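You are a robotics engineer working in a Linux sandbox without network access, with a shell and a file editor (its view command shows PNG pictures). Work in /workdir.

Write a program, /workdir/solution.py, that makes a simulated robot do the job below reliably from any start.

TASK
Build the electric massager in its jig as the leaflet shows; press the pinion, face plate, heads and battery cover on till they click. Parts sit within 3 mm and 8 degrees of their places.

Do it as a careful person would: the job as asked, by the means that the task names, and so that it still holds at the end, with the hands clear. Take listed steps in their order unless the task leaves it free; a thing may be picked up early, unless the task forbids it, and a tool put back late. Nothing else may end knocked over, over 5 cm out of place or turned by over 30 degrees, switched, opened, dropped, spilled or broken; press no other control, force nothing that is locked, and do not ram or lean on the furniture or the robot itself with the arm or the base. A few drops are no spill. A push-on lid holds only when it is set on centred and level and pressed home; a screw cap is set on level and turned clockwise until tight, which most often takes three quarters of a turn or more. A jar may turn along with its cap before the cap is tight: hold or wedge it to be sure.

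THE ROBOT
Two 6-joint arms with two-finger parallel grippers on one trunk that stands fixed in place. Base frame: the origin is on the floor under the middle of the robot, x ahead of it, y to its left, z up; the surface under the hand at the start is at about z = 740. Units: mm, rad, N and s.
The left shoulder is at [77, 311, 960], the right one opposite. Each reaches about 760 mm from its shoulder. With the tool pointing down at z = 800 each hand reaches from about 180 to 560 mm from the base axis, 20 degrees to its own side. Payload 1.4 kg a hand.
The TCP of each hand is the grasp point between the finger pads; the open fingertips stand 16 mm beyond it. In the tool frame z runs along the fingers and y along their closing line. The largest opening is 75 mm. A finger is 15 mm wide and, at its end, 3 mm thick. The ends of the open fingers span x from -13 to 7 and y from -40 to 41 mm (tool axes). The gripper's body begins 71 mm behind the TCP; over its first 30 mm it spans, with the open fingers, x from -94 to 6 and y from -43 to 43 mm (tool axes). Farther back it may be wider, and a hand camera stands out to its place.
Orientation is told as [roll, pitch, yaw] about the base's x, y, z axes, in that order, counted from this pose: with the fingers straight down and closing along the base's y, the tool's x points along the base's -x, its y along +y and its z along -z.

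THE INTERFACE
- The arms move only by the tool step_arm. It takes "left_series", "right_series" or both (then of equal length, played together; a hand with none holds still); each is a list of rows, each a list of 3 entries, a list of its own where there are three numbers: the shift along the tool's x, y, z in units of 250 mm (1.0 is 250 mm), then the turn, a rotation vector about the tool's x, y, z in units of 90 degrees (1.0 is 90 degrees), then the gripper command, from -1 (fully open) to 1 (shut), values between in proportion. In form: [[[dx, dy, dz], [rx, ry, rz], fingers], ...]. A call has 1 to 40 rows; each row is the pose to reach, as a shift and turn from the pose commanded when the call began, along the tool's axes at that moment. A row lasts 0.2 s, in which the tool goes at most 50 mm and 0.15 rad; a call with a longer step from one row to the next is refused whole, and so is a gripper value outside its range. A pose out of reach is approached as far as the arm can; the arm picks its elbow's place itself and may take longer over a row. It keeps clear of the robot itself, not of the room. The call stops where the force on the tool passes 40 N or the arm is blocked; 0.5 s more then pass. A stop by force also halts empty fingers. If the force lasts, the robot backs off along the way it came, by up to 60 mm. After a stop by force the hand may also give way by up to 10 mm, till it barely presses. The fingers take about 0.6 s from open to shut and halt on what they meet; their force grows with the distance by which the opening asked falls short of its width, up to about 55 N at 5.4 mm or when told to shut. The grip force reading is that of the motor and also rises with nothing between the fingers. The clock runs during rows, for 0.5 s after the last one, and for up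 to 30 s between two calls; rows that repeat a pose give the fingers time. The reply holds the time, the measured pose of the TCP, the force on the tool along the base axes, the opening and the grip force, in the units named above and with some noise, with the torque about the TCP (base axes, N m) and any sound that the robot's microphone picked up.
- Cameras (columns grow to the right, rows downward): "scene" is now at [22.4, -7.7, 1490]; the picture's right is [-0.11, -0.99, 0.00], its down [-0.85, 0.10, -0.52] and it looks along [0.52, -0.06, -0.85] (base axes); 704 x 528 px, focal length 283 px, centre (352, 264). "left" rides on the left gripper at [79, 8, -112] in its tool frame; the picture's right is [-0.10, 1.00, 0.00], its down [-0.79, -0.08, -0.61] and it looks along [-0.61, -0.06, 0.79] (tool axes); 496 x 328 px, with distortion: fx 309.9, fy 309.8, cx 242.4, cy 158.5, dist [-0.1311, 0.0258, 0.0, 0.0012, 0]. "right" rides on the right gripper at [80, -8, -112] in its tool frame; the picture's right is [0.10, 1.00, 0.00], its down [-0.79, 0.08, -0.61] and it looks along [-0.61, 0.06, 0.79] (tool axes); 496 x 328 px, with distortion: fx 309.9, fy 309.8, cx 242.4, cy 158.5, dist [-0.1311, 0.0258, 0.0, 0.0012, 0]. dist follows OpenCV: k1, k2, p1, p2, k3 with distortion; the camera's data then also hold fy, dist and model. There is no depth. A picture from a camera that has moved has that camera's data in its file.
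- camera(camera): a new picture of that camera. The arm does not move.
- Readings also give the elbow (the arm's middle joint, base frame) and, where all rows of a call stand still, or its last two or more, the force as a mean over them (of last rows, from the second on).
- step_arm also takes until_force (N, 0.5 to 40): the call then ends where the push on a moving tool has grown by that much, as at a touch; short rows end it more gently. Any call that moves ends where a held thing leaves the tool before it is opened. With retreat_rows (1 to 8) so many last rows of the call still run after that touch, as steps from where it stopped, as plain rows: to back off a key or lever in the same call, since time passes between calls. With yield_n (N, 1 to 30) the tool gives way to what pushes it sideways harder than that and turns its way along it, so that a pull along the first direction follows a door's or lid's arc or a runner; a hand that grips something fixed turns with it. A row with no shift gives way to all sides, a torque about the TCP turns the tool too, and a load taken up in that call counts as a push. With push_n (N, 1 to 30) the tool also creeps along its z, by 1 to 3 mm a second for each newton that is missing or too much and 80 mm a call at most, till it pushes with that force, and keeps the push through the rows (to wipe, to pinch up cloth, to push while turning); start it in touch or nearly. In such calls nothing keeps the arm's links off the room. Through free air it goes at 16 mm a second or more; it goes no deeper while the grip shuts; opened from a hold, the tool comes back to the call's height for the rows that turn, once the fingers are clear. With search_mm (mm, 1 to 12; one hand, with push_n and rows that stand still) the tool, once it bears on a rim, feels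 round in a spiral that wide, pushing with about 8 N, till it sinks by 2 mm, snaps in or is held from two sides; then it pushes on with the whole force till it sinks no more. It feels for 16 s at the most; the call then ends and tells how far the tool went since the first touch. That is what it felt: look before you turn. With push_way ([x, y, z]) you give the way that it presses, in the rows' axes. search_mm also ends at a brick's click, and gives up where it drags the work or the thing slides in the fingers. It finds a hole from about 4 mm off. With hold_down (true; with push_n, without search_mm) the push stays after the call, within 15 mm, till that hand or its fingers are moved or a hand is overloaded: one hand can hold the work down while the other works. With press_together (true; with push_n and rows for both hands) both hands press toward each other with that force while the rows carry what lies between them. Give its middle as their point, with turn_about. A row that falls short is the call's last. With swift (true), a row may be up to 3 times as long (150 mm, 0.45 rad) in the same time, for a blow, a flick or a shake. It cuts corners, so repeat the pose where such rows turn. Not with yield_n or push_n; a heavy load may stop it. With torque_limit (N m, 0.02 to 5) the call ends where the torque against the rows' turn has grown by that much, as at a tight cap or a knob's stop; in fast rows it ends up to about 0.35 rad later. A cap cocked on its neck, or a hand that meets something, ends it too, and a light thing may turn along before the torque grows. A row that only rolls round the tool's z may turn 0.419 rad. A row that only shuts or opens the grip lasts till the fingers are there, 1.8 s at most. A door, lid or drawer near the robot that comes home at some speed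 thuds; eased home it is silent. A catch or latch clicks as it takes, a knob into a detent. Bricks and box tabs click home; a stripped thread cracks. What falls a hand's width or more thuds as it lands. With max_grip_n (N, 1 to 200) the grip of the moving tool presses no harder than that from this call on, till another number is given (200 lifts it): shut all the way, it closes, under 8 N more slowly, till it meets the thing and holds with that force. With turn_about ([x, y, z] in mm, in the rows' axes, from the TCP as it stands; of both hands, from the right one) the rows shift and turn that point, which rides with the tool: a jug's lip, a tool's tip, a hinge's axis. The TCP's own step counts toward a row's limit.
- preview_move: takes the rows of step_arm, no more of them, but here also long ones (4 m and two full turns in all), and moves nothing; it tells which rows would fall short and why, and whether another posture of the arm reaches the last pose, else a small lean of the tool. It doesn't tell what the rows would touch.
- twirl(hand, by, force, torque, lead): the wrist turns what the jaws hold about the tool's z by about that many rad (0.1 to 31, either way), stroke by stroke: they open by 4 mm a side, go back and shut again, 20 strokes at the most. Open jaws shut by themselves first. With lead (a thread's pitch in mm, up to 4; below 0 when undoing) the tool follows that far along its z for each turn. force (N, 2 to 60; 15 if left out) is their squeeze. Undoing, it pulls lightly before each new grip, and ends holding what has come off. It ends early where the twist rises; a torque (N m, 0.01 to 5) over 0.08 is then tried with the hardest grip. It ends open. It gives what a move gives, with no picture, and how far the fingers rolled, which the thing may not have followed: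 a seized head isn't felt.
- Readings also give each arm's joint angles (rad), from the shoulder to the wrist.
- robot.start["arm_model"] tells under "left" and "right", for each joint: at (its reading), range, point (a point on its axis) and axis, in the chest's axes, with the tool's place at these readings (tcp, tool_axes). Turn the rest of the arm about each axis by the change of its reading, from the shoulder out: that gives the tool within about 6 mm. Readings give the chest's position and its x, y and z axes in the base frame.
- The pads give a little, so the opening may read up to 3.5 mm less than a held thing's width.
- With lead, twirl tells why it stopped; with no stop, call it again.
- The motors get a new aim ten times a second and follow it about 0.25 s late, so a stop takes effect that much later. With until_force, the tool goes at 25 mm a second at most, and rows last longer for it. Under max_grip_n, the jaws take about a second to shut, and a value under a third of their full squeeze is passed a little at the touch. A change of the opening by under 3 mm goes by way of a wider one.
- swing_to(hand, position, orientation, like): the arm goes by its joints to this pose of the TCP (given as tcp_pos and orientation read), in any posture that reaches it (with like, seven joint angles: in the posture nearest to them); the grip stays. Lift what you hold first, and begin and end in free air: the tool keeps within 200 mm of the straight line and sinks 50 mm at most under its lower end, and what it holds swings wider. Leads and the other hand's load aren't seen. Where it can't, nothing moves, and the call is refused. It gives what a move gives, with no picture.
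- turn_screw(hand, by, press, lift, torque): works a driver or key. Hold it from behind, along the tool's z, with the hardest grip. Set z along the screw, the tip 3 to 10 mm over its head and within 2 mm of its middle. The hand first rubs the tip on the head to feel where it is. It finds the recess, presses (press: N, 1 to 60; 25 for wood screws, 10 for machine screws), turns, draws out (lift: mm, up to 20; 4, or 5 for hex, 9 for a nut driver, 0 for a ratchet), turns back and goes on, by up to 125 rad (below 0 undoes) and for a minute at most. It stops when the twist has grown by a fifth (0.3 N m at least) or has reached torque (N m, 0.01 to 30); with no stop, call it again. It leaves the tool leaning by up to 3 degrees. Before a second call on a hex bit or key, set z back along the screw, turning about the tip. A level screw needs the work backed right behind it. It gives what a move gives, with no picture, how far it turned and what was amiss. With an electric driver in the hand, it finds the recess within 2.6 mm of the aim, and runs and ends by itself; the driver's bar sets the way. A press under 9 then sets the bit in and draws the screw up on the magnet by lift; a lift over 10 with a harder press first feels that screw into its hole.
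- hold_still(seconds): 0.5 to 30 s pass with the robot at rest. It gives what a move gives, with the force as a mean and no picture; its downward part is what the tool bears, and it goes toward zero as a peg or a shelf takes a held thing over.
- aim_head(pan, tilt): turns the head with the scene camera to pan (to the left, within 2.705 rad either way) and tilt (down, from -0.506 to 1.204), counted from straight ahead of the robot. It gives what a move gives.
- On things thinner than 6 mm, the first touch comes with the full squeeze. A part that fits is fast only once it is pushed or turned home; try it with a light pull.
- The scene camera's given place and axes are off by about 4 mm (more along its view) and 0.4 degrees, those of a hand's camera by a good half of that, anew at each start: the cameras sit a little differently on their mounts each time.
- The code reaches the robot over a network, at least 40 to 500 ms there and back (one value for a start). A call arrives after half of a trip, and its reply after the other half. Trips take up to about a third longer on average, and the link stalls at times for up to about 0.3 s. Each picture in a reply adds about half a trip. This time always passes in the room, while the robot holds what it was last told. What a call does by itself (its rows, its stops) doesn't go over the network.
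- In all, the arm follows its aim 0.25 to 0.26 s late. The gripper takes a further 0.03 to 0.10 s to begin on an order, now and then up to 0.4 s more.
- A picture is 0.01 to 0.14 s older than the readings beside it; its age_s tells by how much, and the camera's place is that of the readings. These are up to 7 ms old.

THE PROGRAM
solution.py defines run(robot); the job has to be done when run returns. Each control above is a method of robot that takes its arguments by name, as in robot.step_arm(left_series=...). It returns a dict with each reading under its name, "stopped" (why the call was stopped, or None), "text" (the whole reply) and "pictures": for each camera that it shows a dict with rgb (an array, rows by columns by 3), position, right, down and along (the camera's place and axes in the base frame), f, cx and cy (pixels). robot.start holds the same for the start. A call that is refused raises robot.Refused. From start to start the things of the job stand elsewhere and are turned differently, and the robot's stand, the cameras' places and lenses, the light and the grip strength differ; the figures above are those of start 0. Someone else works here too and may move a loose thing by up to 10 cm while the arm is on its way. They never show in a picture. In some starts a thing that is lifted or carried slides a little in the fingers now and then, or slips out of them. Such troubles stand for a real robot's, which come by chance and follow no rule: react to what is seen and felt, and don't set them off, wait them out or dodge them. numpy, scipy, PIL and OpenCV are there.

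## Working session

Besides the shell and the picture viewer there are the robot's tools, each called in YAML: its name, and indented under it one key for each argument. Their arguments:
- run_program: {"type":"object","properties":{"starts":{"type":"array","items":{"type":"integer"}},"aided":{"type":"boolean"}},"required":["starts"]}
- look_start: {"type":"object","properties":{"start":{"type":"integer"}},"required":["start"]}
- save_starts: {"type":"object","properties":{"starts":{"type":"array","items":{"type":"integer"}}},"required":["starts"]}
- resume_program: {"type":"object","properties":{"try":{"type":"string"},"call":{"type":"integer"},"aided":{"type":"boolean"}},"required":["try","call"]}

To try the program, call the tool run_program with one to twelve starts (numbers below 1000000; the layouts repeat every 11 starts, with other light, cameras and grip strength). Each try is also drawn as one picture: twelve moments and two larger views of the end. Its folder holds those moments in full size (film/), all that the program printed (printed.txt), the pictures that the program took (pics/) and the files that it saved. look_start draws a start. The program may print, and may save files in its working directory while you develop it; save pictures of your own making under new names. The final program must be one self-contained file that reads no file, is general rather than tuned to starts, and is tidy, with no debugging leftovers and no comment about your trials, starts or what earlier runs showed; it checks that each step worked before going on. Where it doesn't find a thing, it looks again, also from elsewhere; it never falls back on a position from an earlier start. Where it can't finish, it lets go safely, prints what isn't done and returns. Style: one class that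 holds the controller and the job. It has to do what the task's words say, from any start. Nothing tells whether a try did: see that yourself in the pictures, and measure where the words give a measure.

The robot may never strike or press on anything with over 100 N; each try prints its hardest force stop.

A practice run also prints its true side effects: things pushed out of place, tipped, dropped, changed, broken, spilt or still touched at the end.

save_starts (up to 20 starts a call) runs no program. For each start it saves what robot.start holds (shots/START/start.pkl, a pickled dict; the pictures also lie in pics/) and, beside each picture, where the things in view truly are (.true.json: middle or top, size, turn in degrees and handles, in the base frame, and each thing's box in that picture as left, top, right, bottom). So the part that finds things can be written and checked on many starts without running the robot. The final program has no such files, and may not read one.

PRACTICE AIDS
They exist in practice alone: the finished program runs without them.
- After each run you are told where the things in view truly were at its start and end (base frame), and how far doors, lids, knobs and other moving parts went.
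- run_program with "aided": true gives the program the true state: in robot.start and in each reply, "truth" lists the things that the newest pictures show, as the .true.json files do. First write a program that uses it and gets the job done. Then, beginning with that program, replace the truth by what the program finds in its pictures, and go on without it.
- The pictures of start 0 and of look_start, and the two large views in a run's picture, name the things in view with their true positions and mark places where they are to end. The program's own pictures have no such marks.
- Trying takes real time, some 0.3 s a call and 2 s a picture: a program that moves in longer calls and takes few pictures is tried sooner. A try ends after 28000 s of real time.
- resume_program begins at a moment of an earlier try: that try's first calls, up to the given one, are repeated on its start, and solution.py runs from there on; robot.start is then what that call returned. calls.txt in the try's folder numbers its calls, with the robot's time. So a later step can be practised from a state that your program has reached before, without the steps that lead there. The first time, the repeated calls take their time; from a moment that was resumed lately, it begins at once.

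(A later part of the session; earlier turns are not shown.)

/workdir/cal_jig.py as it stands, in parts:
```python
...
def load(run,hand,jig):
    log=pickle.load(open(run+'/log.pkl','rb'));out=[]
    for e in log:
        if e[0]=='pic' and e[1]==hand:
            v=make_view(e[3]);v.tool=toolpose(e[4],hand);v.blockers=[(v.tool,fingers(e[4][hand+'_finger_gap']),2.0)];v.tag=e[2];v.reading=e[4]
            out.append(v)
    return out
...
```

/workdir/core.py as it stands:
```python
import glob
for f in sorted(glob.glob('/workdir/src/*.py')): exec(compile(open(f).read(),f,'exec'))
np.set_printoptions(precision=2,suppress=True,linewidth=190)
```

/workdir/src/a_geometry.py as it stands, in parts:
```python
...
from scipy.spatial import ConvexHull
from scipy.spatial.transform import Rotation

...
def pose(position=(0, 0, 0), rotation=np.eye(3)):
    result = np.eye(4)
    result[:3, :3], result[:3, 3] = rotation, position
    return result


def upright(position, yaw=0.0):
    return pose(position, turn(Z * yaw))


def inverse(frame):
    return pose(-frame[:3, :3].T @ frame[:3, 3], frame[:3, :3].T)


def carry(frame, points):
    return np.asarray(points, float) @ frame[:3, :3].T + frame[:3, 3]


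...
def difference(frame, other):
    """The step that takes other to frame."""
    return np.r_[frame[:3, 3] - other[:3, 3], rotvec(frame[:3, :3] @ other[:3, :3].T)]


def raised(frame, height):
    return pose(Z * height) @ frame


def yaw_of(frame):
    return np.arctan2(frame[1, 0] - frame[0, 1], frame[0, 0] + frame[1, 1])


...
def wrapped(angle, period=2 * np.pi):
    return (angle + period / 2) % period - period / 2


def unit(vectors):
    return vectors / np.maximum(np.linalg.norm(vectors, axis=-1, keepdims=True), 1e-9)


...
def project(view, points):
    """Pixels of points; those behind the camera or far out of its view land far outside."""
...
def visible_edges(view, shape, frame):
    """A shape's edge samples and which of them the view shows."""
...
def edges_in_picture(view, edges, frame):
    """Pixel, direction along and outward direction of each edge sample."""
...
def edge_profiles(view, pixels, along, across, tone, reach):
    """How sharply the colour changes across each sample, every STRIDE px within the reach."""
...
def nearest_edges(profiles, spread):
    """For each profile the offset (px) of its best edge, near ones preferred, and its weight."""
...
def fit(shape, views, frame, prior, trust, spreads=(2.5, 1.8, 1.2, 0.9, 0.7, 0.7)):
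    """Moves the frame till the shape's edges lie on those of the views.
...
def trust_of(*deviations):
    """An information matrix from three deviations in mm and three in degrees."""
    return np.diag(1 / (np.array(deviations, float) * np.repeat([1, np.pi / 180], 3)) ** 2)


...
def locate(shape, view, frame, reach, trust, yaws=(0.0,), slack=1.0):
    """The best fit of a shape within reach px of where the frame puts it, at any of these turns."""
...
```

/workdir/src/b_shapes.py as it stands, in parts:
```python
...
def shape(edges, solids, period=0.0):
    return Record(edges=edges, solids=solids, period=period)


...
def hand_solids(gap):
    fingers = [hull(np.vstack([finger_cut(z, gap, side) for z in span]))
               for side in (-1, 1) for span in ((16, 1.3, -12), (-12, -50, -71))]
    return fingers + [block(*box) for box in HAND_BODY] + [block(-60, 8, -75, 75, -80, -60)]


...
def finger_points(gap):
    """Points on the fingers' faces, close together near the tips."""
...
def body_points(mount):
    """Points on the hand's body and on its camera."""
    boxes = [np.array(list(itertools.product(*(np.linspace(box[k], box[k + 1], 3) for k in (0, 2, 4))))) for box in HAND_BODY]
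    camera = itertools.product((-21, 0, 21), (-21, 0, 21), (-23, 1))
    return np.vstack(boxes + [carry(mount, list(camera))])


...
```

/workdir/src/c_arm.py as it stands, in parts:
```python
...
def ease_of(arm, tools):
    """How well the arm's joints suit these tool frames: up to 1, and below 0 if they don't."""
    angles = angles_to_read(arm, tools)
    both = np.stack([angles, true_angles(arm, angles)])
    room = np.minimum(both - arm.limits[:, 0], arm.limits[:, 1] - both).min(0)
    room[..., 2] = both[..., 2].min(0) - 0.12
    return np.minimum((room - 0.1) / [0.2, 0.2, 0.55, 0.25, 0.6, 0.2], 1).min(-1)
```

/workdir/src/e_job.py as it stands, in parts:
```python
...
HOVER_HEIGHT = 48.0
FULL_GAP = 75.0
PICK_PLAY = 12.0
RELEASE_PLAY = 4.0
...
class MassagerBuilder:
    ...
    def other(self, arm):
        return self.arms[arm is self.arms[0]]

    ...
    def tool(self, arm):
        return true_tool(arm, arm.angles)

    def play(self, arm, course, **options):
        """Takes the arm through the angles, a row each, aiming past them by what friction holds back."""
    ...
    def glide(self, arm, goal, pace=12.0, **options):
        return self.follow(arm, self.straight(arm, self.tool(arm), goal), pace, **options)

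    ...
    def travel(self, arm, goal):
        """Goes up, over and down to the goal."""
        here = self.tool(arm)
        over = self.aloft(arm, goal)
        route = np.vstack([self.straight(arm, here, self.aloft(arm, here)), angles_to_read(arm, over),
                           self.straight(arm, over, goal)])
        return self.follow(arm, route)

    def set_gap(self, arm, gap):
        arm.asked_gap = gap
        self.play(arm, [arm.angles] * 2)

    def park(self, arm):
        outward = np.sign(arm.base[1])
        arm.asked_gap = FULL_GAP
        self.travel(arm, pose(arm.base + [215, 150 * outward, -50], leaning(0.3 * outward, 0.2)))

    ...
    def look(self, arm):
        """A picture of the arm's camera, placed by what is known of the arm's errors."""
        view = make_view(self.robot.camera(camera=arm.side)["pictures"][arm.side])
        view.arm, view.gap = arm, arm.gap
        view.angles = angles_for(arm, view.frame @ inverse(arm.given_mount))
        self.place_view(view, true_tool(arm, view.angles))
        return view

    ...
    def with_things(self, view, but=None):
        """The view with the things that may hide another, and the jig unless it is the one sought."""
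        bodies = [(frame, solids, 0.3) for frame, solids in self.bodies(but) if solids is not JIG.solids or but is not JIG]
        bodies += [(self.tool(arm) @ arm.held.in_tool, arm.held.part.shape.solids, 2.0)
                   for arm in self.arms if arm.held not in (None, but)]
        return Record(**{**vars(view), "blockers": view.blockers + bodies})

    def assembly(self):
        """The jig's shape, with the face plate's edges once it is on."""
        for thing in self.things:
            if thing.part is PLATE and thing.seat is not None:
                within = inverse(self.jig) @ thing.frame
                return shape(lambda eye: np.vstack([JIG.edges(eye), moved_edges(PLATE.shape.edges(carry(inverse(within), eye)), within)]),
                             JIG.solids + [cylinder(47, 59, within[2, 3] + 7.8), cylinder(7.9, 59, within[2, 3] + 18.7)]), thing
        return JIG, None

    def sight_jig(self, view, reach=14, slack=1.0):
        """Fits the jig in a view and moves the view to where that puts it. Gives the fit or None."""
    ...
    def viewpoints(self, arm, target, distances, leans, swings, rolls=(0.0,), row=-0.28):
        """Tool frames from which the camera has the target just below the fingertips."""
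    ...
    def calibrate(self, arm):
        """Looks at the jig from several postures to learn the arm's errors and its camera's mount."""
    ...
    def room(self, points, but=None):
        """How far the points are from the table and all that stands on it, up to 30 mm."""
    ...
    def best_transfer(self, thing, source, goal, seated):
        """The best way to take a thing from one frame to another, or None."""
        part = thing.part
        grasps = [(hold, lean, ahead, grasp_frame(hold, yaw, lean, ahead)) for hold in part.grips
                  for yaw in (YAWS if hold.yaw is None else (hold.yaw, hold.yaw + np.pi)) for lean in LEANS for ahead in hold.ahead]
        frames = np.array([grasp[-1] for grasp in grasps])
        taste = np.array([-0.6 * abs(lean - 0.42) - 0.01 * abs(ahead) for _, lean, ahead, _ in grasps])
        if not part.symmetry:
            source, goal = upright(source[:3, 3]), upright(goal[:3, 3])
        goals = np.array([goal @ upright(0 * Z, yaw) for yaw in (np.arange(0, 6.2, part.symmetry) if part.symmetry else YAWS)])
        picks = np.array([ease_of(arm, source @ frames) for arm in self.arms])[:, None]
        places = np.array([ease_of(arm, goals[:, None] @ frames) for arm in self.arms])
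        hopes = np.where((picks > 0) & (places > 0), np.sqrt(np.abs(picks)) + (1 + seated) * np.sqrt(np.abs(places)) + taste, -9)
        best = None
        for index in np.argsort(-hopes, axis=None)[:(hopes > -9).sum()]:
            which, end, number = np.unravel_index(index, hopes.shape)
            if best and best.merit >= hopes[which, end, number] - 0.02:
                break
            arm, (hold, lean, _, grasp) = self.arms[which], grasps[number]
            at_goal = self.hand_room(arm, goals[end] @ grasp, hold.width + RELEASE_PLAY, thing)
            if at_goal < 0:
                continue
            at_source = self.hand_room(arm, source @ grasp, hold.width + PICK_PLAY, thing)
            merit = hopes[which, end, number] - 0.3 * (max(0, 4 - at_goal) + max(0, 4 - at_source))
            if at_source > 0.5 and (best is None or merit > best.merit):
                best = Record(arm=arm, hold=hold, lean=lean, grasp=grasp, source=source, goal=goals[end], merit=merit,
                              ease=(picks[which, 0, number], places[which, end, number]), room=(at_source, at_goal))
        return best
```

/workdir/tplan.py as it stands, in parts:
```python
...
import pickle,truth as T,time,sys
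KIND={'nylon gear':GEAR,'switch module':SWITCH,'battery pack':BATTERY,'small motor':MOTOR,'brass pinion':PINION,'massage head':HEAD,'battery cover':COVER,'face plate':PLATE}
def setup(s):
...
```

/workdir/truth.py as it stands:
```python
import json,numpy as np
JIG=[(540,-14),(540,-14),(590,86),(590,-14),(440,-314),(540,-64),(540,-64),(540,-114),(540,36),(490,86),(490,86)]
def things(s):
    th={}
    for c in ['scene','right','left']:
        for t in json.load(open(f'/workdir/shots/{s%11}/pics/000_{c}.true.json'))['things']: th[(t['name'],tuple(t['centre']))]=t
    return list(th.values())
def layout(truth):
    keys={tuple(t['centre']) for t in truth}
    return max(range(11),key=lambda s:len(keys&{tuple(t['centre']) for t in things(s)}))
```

```bash
cd /workdir
python3 - <<'E'
s=open('/workdir/src/e_job.py').read()
s=s.replace("[-0.6 * abs(lean - 0.42) - 0.01 * abs(ahead) for","[-0.6 * abs(lean - 0.4) - 8 * max(0, lean - 0.55) ** 2 - 0.01 * abs(ahead) for")
s+='''
    # ------------------------------------------------------------ picking

    def sight(self, thing, view, frame, reach):
        """Fits a thing that stands on the table near the frame."""
        form = thing.part.shape
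        yaws = np.arange(4) * form.period / 4 if 0 < form.period < 1 else (0.0,)
        found = locate(form, self.with_things(view, thing), frame, reach, trust_of(8, 8, 3, 0.5, 0.5, 6), yaws)
        return found if found.match > 0.3 else None

    def grasp_at(self, plan, frame):
        yaw = yaw_of(plan.source)
        if plan.part.symmetry:
            yaw += wrapped(yaw_of(frame) - yaw, plan.part.symmetry)
        return upright(frame[:3, 3], yaw) @ plan.grasp

    def pick(self, thing, plan):
        arm, hold = plan.arm, plan.hold
        plan.part = thing.part
        goal = plan.source @ plan.grasp
        arm.asked_gap = hold.width + PICK_PLAY
        self.travel(arm, raised(goal, max(25.0, HOVER_HEIGHT - hold.low)))
        found = self.sight(thing, self.look(arm), thing.frame, 25)
        if not found:
            return False
        thing.frame = found.frame
        for attempt in range(4):
            goal = self.grasp_at(plan, thing.frame)
            self.glide(arm, goal)
            view = self.look(arm)
            found = self.sight(thing, view, thing.frame, 8)
            if not found:
                return False
            thing.frame = found.frame
            miss = difference(self.grasp_at(plan, thing.frame), view.tool)
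            across = miss[:3] @ view.tool[:3, 1]
            self.trace("grasp miss", miss, found.match)
            if abs(across) < 2.0 and abs(miss[2]) < 1.2 and np.linalg.norm(miss[:2] - across * view.tool[:2, 1]) < 2.0:
                break
        self.set_gap(arm, 0.0)
        self.trace("gripped", arm.gap, self.reply[arm.side + "_grasp_force"])
        if abs(arm.gap - hold.width) > 4.5:
            return False
        thing.in_tool = inverse(view.tool) @ thing.frame
        thing.in_tool[1, 3] = 0.0
        arm.held = thing
        return True

    # ------------------------------------------------------------ placing

    def watch(self, arm, work, target):
        """Puts the arm's camera where it sees the target from the side of the other hand's frame."""
        worker = self.other(arm)
        options = self.viewpoints(arm, target, (215, 245, 280, 320), np.radians([0, 10, 20, 30]),
                                  np.linspace(-1.0, 1.0, 11), row=-0.25)
        eyes, own = (options @ arm.mount)[:, :3, 3] - target, (work @ worker.mount)[:3, 3] - target
        apart = np.linalg.norm(np.cross(unit(eyes), unit(own)), axis=1)
        ease = ease_of(arm, options)
        merit = np.minimum(apart, 0.85) * 2 - np.linalg.norm(eyes, axis=1) / 250 + 0.3 * ease - np.abs(unit(eyes)[:, 2] - 0.6)
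        taken = carry(work, np.vstack([finger_points(30.0)[::12], body_points(worker.mount)]))
        taken = np.vstack([taken, taken + 70 * Z])
        hand = np.vstack([finger_points(FULL_GAP)[::12], body_points(arm.mount)])
        for index in np.argsort(-merit):
            points = carry(options[index], hand)
            if ease[index] > 0.3 and self.room(points) > 20 and cdist(points, taken).min() > 45:
                arm.asked_gap = FULL_GAP
                return self.travel(arm, options[index])
        return False

    def measure_held(self, arm, watched):
        """Where the held thing is against the jig, from the arm's own camera and the other's."""
        thing, views = arm.held, []
        own = self.look(arm)
        jig = self.sight_jig(own)
        if not jig:
            return None
        views.append(own)
        if watched:
            side = self.look(self.other(arm))
            side.blockers[1] = (own.tool, *side.blockers[1][1:])
            if self.sight_jig(side):
                side.blockers[1] = (own.tool, hand_solids(arm.gap + 2), 1.0)
                views.append(side)
        views = [self.with_things(view, thing) for view in views]
        form, prior, trust = thing.part.shape, own.tool @ thing.in_tool, trust_of(3, 3, 3, 0.7, 0.7, 5)
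        yaws = np.arange(4) * form.period / 4 if 0 < form.period < 1 else (0.0,)
        first = locate(form, views[0], prior, 8, trust, yaws)
        found = fit(form, views, first.frame, first.frame, trust, (3, 2.5, 2, 1.5, 1.2, 0.9, 0.7, 0.7))
        self.trace("held", jig.match, first.match, found.match, len(views), difference(first.frame, found.frame), difference(found.frame, prior), views=views, found=found, form=form)
        if found.match < 0.25:
            return None
        thing.in_tool = inverse(own.tool) @ found.frame
        return found.frame

    def goal_for(self, part, seat, frame):
        """The seat, turned as near to the frame as the part's symmetry allows."""
        twist = yaw_of(frame) - yaw_of(seat)
        return seat @ upright(0 * Z, twist - wrapped(twist, part.symmetry) if part.symmetry else twist)

    def shift_held(self, arm, frame, goal, pace=6.0, **options):
        """Moves the hand so that the thing it holds goes from the frame to the goal."""
        return self.glide(arm, self.tool(arm) @ arm.held.in_tool @ inverse(frame) @ goal @ inverse(arm.held.in_tool), pace, **options)

    def push(self, arm, force, rows=3, **options):
        way = self.tool(arm)[:3, :3].T @ -Z
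        return self.play(arm, [arm.angles] * rows, push_n=force, push_way=way.tolist(), **options)

    def insert(self, plan, seat):
        arm, thing = plan.arm, plan.arm.held
        part = thing.part
        work = plan.goal @ plan.grasp
        seat = self.goal_for(part, seat, work @ thing.in_tool)
        self.travel(arm, raised(seat, part.entry + 12) @ inverse(thing.in_tool))
        watched = self.watch(self.other(arm), raised(work, part.entry), carry(seat, [0, 0, part.entry + 5]))
        for attempt in range(6):
            frame = self.measure_held(arm, watched)
            if frame is None:
                return False
            seat = self.goal_for(part, seat, frame)
            miss = difference(seat, frame)
            self.trace("align", miss)
            if attempt and np.linalg.norm(miss[:2]) < 0.6:
                break
            self.shift_held(arm, frame, raised(seat, part.entry + 3))
        offset = frame @ inverse(self.tool(arm) @ thing.in_tool)

        def now():
            return offset @ self.tool(arm) @ thing.in_tool

        def report(word):
            self.trace(word, difference(now(), seat), self.reply[arm.side + "_contact_force"], self.reply["stopped"], arm.gap, text=True)

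        self.shift_held(arm, frame, pose(Z * (seat[2, 3] - 2 - frame[2, 3])) @ frame, 4.0, until_force=10)
        report("lowered")
        if now()[2, 3] - seat[2, 3] > part.entry - 2.5:
            self.push(arm, 10, search_mm=3)
            report("searched")
        self.push(arm, 25 if part.pressed else 8, 8)
        report("pushed")
        frame = self.measure_held(arm, watched)
        if frame is not None:
            self.trace("seen at", difference(frame, seat))
        thing.frame, thing.seat = frame if frame is not None else now(), seat
        self.set_gap(arm, plan.hold.width + RELEASE_PLAY)
        arm.held = None
        report("opened")
        self.glide(arm, raised(self.tool(arm), 45))
        views = [view for view in (self.look(arm), self.look(self.other(arm))) if self.sight_jig(view)]
        views = [self.with_things(view, thing) for view in views]
        found = fit(part.shape, views, thing.frame, thing.frame, trust_of(3, 3, 3, 2, 2, 5), (4, 3, 2.5, 2, 1.5, 1.2, 0.9, 0.7, 0.7))
        self.trace("rests at", difference(found.frame, seat), found.match, views=views, found=found, form=part.shape)
        thing.frame = found.frame
        return True

    def trace(self, *words, **more):
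        pass

    def install(self, part, seat):
        self.known_room = {}
        loose = [thing for thing in self.things if thing.part is part and thing.seat is None]
        plans = [(self.best_transfer(thing, thing.frame, self.jig @ seat, True), thing) for thing in loose]
        plan, thing = max(plans, key=lambda pair: pair[0].merit if pair[0] else -9)
        if not plan:
            return False
        self.trace("PLAN", part.name, plan.arm.side, plan.hold.width, np.degrees(plan.lean), plan.ease, plan.room)
        self.park(self.other(plan.arm))
        if not self.pick(thing, plan):
            return False
        return self.insert(plan, self.jig @ seat)

    def build(self):
        for arm in self.arms:
            self.park(arm)
        self.find_jig()
        for arm in self.arms:
            self.calibrate(arm)
            self.trace("calibrated", arm.errors[:9] * 57.3, arm.errors[9:12], difference(arm.mount, arm.given_mount), self.jig[:3, 3])
            self.park(arm)
        for part in LEAFLET_ORDER:
            for seat in part.seats:
                if not self.install(part, seat):
                    self.trace("FAILED", part.name)
                    return
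'''
open('/workdir/src/e_job.py','w').write(s)
s=open('/workdir/src/a_geometry.py').read()
s=s.replace("from scipy.spatial.transform","from scipy.spatial.distance import cdist\nfrom scipy.spatial.transform")
open('/workdir/src/a_geometry.py','w').write(s)
E
cat > devwrap.py <<'E'
import core,pickle,time,os,traceback,sys
from core import *
import truth as T
KIND={'nylon gear':GEAR,'switch module':SWITCH,'battery pack':BATTERY,'small motor':MOTOR,'brass pinion':PINION,'massage head':HEAD,'battery cover':COVER,'face plate':PLATE}
class Recorder:
    def __init__(s,robot):
        s.robot=robot;s.start=robot.start;s.Refused=robot.Refused;s.f=open('rec.pkl','wb');s.n=0;pickle.dump(('start',{},robot.start),s.f)
    def __getattr__(s,name):
        def call(**kw):
            r=getattr(s.robot,name)(**kw);s.n+=1;pickle.dump((name,kw,r),s.f);s.f.flush();return r
        return call
def records(folder):
    with open(folder+'/rec.pkl','rb') as f:
        while True:
            try: yield pickle.load(f)
            except EOFError: return
class Done(Exception): pass
class Replay:
    def __init__(s,folder):
        s.it=records(folder);s.start=next(s.it)[2];s.n=0;s.Refused=RuntimeError
    def __getattr__(s,name):
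        def call(**kw):
            try: n,k,r=next(s.it)
            except StopIteration: raise Done('end of record')
            s.n+=1
            if n!=name or k.get('camera')!=kw.get('camera'): raise Done(f'diverged at {s.n}: {name} vs {n}')
            return r
        return call
def fmt(w):
    if isinstance(w,np.ndarray) and w.shape==(6,): w=np.r_[w[:3],np.degrees(w[3:])]
    if isinstance(w,(np.ndarray,list,tuple)): return '['+' '.join(fmt(x) for x in (w.tolist() if isinstance(w,np.ndarray) else w))+']'
    if isinstance(w,(float,np.floating)): return f'{w:.2f}' if abs(w)<1 else f'{w:.1f}'
    return str(w)
def overlay(view,items,scale=3,size=420,pad=25):
    im=cv2.resize(view.rgb.astype(np.uint8)[...,::-1],None,fx=scale,fy=scale,interpolation=cv2.INTER_CUBIC);allp=[]
    for form,frame in items:
        e,seen=visible_edges(view,form,frame)
        allp.append(project(view,carry(frame,e[:,:3])));e=e[seen]
        if not len(e): continue
        px,al,ac=edges_in_picture(view,e,frame)
        off,w=nearest_edges(edge_profiles(view,px,al,ac,e[:,9],3),1.0)
        for p,o,ww in zip(px,off,w):
            col=(0,255,0) if abs(o)<0.6 and ww>0.3 else (0,0,255) if ww>0.3 else (255,128,0)
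            cv2.circle(im,tuple(np.round(((p+.5)*scale-.5)*16).astype(int)),14,col,-1,cv2.LINE_AA,4)
    if pad is not None:
        p=allp[0];a=np.maximum((p.min(0)-pad)*scale,0).astype(int);b=np.maximum((p.max(0)+pad)*scale,a+9).astype(int)
        if a[0]<im.shape[1]-5 and a[1]<im.shape[0]-5: im=im[a[1]:b[1],a[0]:b[0]]
    if view.rgb.shape[0]==328: im=im[::-1,::-1]
    k=size/max(im.shape[:2]);return cv2.resize(im,None,fx=k,fy=k,interpolation=cv2.INTER_AREA if k<1 else cv2.INTER_CUBIC)
class Dev(MassagerBuilder):
    out='.'
    def trace(s,*words,text=False,views=None,found=None,form=None):
        extra=''
        if text: extra=' | '+' / '.join(l for l in s.reply['text'].split('\n') if not l.startswith(('left','right','time_s','chest','head pan')))
        with open(s.out+'/trace.txt','a') as f: print(f"{s.robot.n:3d} t{s.reply['time_s']:.0f}",*map(fmt,words),extra,file=f)
        if views:
            os.makedirs(s.out+'/ov',exist_ok=True)
            for k,v in enumerate(views): cv2.imwrite(f'{s.out}/ov/{s.robot.n:03d}_{k}.jpg',overlay(v,[(form,found.frame)]+([(JIG,s.jig)] if form is not JIG else [])))
def go(robot,cls=Dev):
    t0=time.time();c0=time.process_time();r=Recorder(robot)
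    try: cls(r).build()
    except Exception: print(traceback.format_exc()[-900:])
    print('calls',r.n,'real %.0f cpu %.0f'%(time.time()-t0,time.process_time()-c0))
class Aided(Dev):
    def find_jig(s):
        r=s.robot.camera(camera='scene');L=T.layout(r['truth']);s.jig=s.jig_from_scene=pose([T.JIG[L][0]+2,T.JIG[L][1]+26,740])
        s.things=[Record(part=KIND[t['name']],frame=upright([*t['centre'][:2],740],np.radians(t['yaw'])),seat=None) for t in r['truth'] if t['name'] in KIND]
E
cat > solution.py <<'E'
import sys; sys.path.insert(0,'/workdir')
import devwrap
def run(robot): devwrap.go(robot,devwrap.Aided)
E
python3 -c "import devwrap"
```

```text
(no output)
```

run_program:
  starts: [7]
  aided: true

```text
start 7: the program ran to its end; ended at 134 s after 72 calls; force stops 0; side effects: ms body was pushed out of place; ms body is still touched; ms pinion is still touched; picture: runs/008_start7/film.png
truly, at the start (base frame, mm): small motor middle [381.0, 58.0, 760.0], turned -34.0 degrees; nylon gear middle [598.0, 112.0, 753.0], turned 113.0 degrees; nylon gear middle [474.0, 88.0, 753.0], turned -77.0 degrees; nylon gear middle [476.0, 305.0, 753.0], turned 115.0 degrees; nylon gear middle [410.0, 116.0, 753.0], turned -48.0 degrees; battery pack middle [406.0, -38.0, 749.0], turned 118.0 degrees; switch module middle [503.0, 1.0, 749.0], turned -116.0 degrees; brass pinion middle [595.0, -2.0, 746.0], turned -50.0 degrees; face plate middle [422.0, -191.0, 749.0], turned 88.0 degrees; massage head middle [563.0, -239.0, 752.0], turned -51.0 degrees; massage head middle [527.0, -532.0, 752.0], turned -117.0 degrees; massage head middle [589.0, -339.0, 752.0], turned 64.0 degrees; massage head middle [523.0, -375.0, 752.0],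 turned -10.0 degrees; battery cover middle [371.0, -494.0, 751.0], turned -96.0 degrees; massager housing middle [540.0, -114.0, 775.0], turned -90.0 degrees
truly, at the end (base frame, mm): small motor middle [455.0, -183.0, 868.0], turned -39.0 degrees; nylon gear middle [474.0, 88.0, 753.0], turned -77.0 degrees; nylon gear middle [476.0, 305.0, 753.0], turned 115.0 degrees; nylon gear middle [410.0, 116.0, 753.0], turned -48.0 degrees; battery pack middle [406.0, -38.0, 749.0], turned 118.0 degrees; switch module middle [503.0, 1.0, 749.0], turned -116.0 degrees; brass pinion middle [533.0, -80.0, 808.0], turned -40.0 degrees; face plate middle [422.0, -191.0, 749.0], turned 88.0 degrees; massage head middle [563.0, -239.0, 752.0], turned -51.0 degrees; massage head middle [527.0, -532.0, 752.0], turned -117.0 degrees; massage head middle [589.0, -339.0, 752.0], turned 64.0 degrees; massage head middle [523.0, -375.0, 752.0], turned -10.0 degrees; battery cover middle [371.0, -494.0, 751.0], turned -96.0 degrees; massager housing middle [458.0, -212.0, 866.0], turned -85.0 degrees; leaflet middle [822.0, -1.0, 873.0], turned -81.0 degrees
calls 72 real 213 cpu 12
```

```bash
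cd /workdir && ls -la . src runs/008_start7 && cat runs/008_start7/trace.txt | head -150
```

```text
.:
total 144
drwxr-xr-x  9 agent agent  4096 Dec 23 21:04 .
drwxr-xr-x 22 root  root   4096 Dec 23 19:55 ..
drwxr-xr-x  2 agent agent  4096 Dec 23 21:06 __pycache__
-rw-r--r--  1 agent agent  1153 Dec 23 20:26 an1.py
-rw-r--r--  1 agent agent   580 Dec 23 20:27 an2.py
-rw-r--r--  1 agent agent  1371 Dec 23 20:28 an3.py
-rw-r--r--  1 agent agent   905 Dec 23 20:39 an4.py
-rw-r--r--  1 agent agent  1205 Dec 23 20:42 an5.py
-rw-r--r--  1 agent agent  1822 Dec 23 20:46 an6.py
-rw-r--r--  1 agent agent   477 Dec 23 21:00 an7.py
-rw-r--r--  1 agent agent  3339 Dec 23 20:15 ba0.py
-rw-r--r--  1 agent agent  2728 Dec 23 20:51 cal_fing.py
-rw-r--r--  1 agent agent  3181 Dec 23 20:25 cal_jig.py
-rw-r--r--  1 agent agent  7712 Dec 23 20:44 cal_parts.py
-rw-r--r--  1 agent agent   161 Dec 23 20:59 core.py
-rw-r--r--  1 agent agent   548 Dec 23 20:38 data.py
-rw-r--r--  1 agent agent  2762 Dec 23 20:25 dbg.py
-rw-r--r--  1 agent agent  2493 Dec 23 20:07 dev0.py
-rw-r--r--  1 agent agent  3861 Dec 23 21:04 devwrap.py
-rw-r--r--  1 agent agent 14099 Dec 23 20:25 geo.py
-rw-r--r--  1 agent agent  1546 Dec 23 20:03 kin.py
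-rw-r--r--  1 agent agent   842 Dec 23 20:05 mont.py
drwxr-xr-x  2 agent agent  4096 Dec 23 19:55 pics
drwxr-xr-x 18 agent agent  4096 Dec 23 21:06 runs
drwxr-xr-x 13 agent agent  4096 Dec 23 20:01 shots
-rw-r--r--  1 agent agent   105 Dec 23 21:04 solution.py
drwxr-xr-x  2 agent agent  4096 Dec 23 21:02 src
drwxr-xr-x  3 agent agent  4096 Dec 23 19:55 start0
-rw-r--r--  1 agent agent  1522 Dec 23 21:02 tplan.py
-rw-r--r--  1 agent agent   514 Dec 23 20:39 truth.py
drwxr-xr-x  2 agent agent  4096 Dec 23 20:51 v

runs/008_start7:
total 20776
drwxr-xr-x  5 agent agent     4096 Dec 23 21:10 .
drwxr-xr-x 18 agent agent     4096 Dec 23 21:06 ..
-rw-r--r--  1 agent agent     1312 Jan  1  1970 calls.txt
drwxr-xr-x  2 agent agent     4096 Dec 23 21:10 film
-rw-r--r--  1 agent agent  1635647 Jan  1  1970 film.png
drwxr-xr-x  2 agent agent     4096 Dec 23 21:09 ov
drwxr-xr-x  2 agent agent     4096 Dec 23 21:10 pics
-rw-r--r--  1 agent agent       25 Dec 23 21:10 printed.txt
-rw-r--r--  1 agent agent 19598224 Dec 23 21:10 rec.pkl
-rw-r--r--  1 agent agent      105 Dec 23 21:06 solution.py
-rw-r--r--  1 agent agent     1950 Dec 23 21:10 trace.txt

src:
total 76
drwxr-xr-x 2 agent agent  4096 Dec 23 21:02 .
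drwxr-xr-x 9 agent agent  4096 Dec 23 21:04 ..
-rw-r--r-- 1 agent agent 15634 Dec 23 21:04 a_geometry.py
-rw-r--r-- 1 agent agent 12685 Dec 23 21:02 b_shapes.py
-rw-r--r-- 1 agent agent  6172 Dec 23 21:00 c_arm.py
-rw-r--r-- 1 agent agent 24600 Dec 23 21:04 e_job.py
 15 t33 calibrated [-0.20 -0.40 0.75 2.9 -3.0 -0.42 0.10 0.06 -0.04] [14.4 -8.9 -0.70] [-1.7 -2.5 1.0 -0.00 -0.00 0.02] [542.9 -86.9 740.0] 
 28 t65 calibrated [0.46 0.34 0.25 -1.2 2.1 -2.4 -0.23 0.07 0.21] [-3.5 2.3 4.0] [-0.87 -0.40 -1.5 0.03 -0.01 -0.01] [542.5 -85.9 740.0] 
 29 t70 PLAN motor right 24 25.0 [1.0 1.0] [15.0 0.87] 
 34 t81 grasp miss [-1.4 -0.20 -0.67 -0.06 -0.00 -0.18] 0.50 
 35 t83 gripped 22.3 59.9 
 39 t92 held 0.67 0.60 0.64 2 [0.31 0.22 -0.38 -0.15 -0.03 0.06] [-0.41 0.32 2.2 0.45 0.40 -0.17] 
 39 t92 align [-0.32 2.7 -34.3 -0.10 -0.30 0.00] 
 42 t94 held 0.69 0.67 0.63 2 [0.13 0.12 -0.12 -0.00 -0.03 0.00] [-0.01 0.14 -0.19 0.04 0.26 0.01] 
 42 t94 align [-0.93 3.5 -23.3 -0.11 -0.31 -0.00] 
 45 t96 held 0.68 0.64 0.61 2 [0.20 0.27 -0.24 0.05 0.07 -0.03] [0.08 -0.10 -0.02 -0.20 -0.09 0.05] 
 45 t96 align [0.08 1.3 -21.4 0.32 -0.03 -0.00] 
 48 t98 held 0.66 0.58 0.56 2 [0.36 0.39 -0.31 0.11 -0.03 0.03] [-0.36 -0.29 0.21 -0.16 0.19 -0.02] 
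 48 t98 align [-3.0 -2.7 -25.4 -0.22 0.45 -0.00] 
 51 t101 held 0.68 0.62 0.61 2 [0.06 0.09 -0.11 -0.04 0.09 0.00] [0.37 0.23 -0.24 0.03 -0.15 -0.00] 
 51 t101 align [-0.33 -1.8 -21.0 -0.06 0.21 -0.00] 
 54 t103 held 0.68 0.66 0.66 2 [0.07 0.09 -0.09 0.01 0.01 -0.01] [0.01 -0.04 0.00 -0.08 0.03 0.02] 
 54 t103 align [1.5 -0.51 -20.8 0.33 -0.31 0.00] 
 56 t108 lowered [-1.1 -0.26 0.04 -0.21 0.49 0.22] [-1.1 -0.70 2.3] None 22.3  | 
 57 t110 pushed [-0.89 -0.07 -0.75 -0.06 0.39 0.24] [0.00 -1.6 7.4] None 22.3  | 
 59 t110 held 0.63 0.73 0.70 2 [-0.11 -0.15 0.11 -0.06 -0.02 -0.02] [0.18 0.29 -0.25 0.13 0.08 0.05] 
 59 t110 seen at [0.85 0.28 1.4 0.44 -0.16 0.04] 
 60 t112 opened [0.33 1.8 -0.78 0.51 0.23 0.39] [-1.1 -0.80 4.5] None 28.2  | 
 63 t114 rests at [-0.00 0.52 -0.81 -0.19 0.04 -0.13] 0.59 
 63 t114 PLAN pinion left 12 35.0 [1.0 0.96] [4.5 5.5] 
 68 t125 grasp miss [1.6 -1.1 0.36 -0.23 -0.20 0.01] 0.75 
 69 t126 gripped 10.8 60.3 
 72 t133 FAILED pinion 
```

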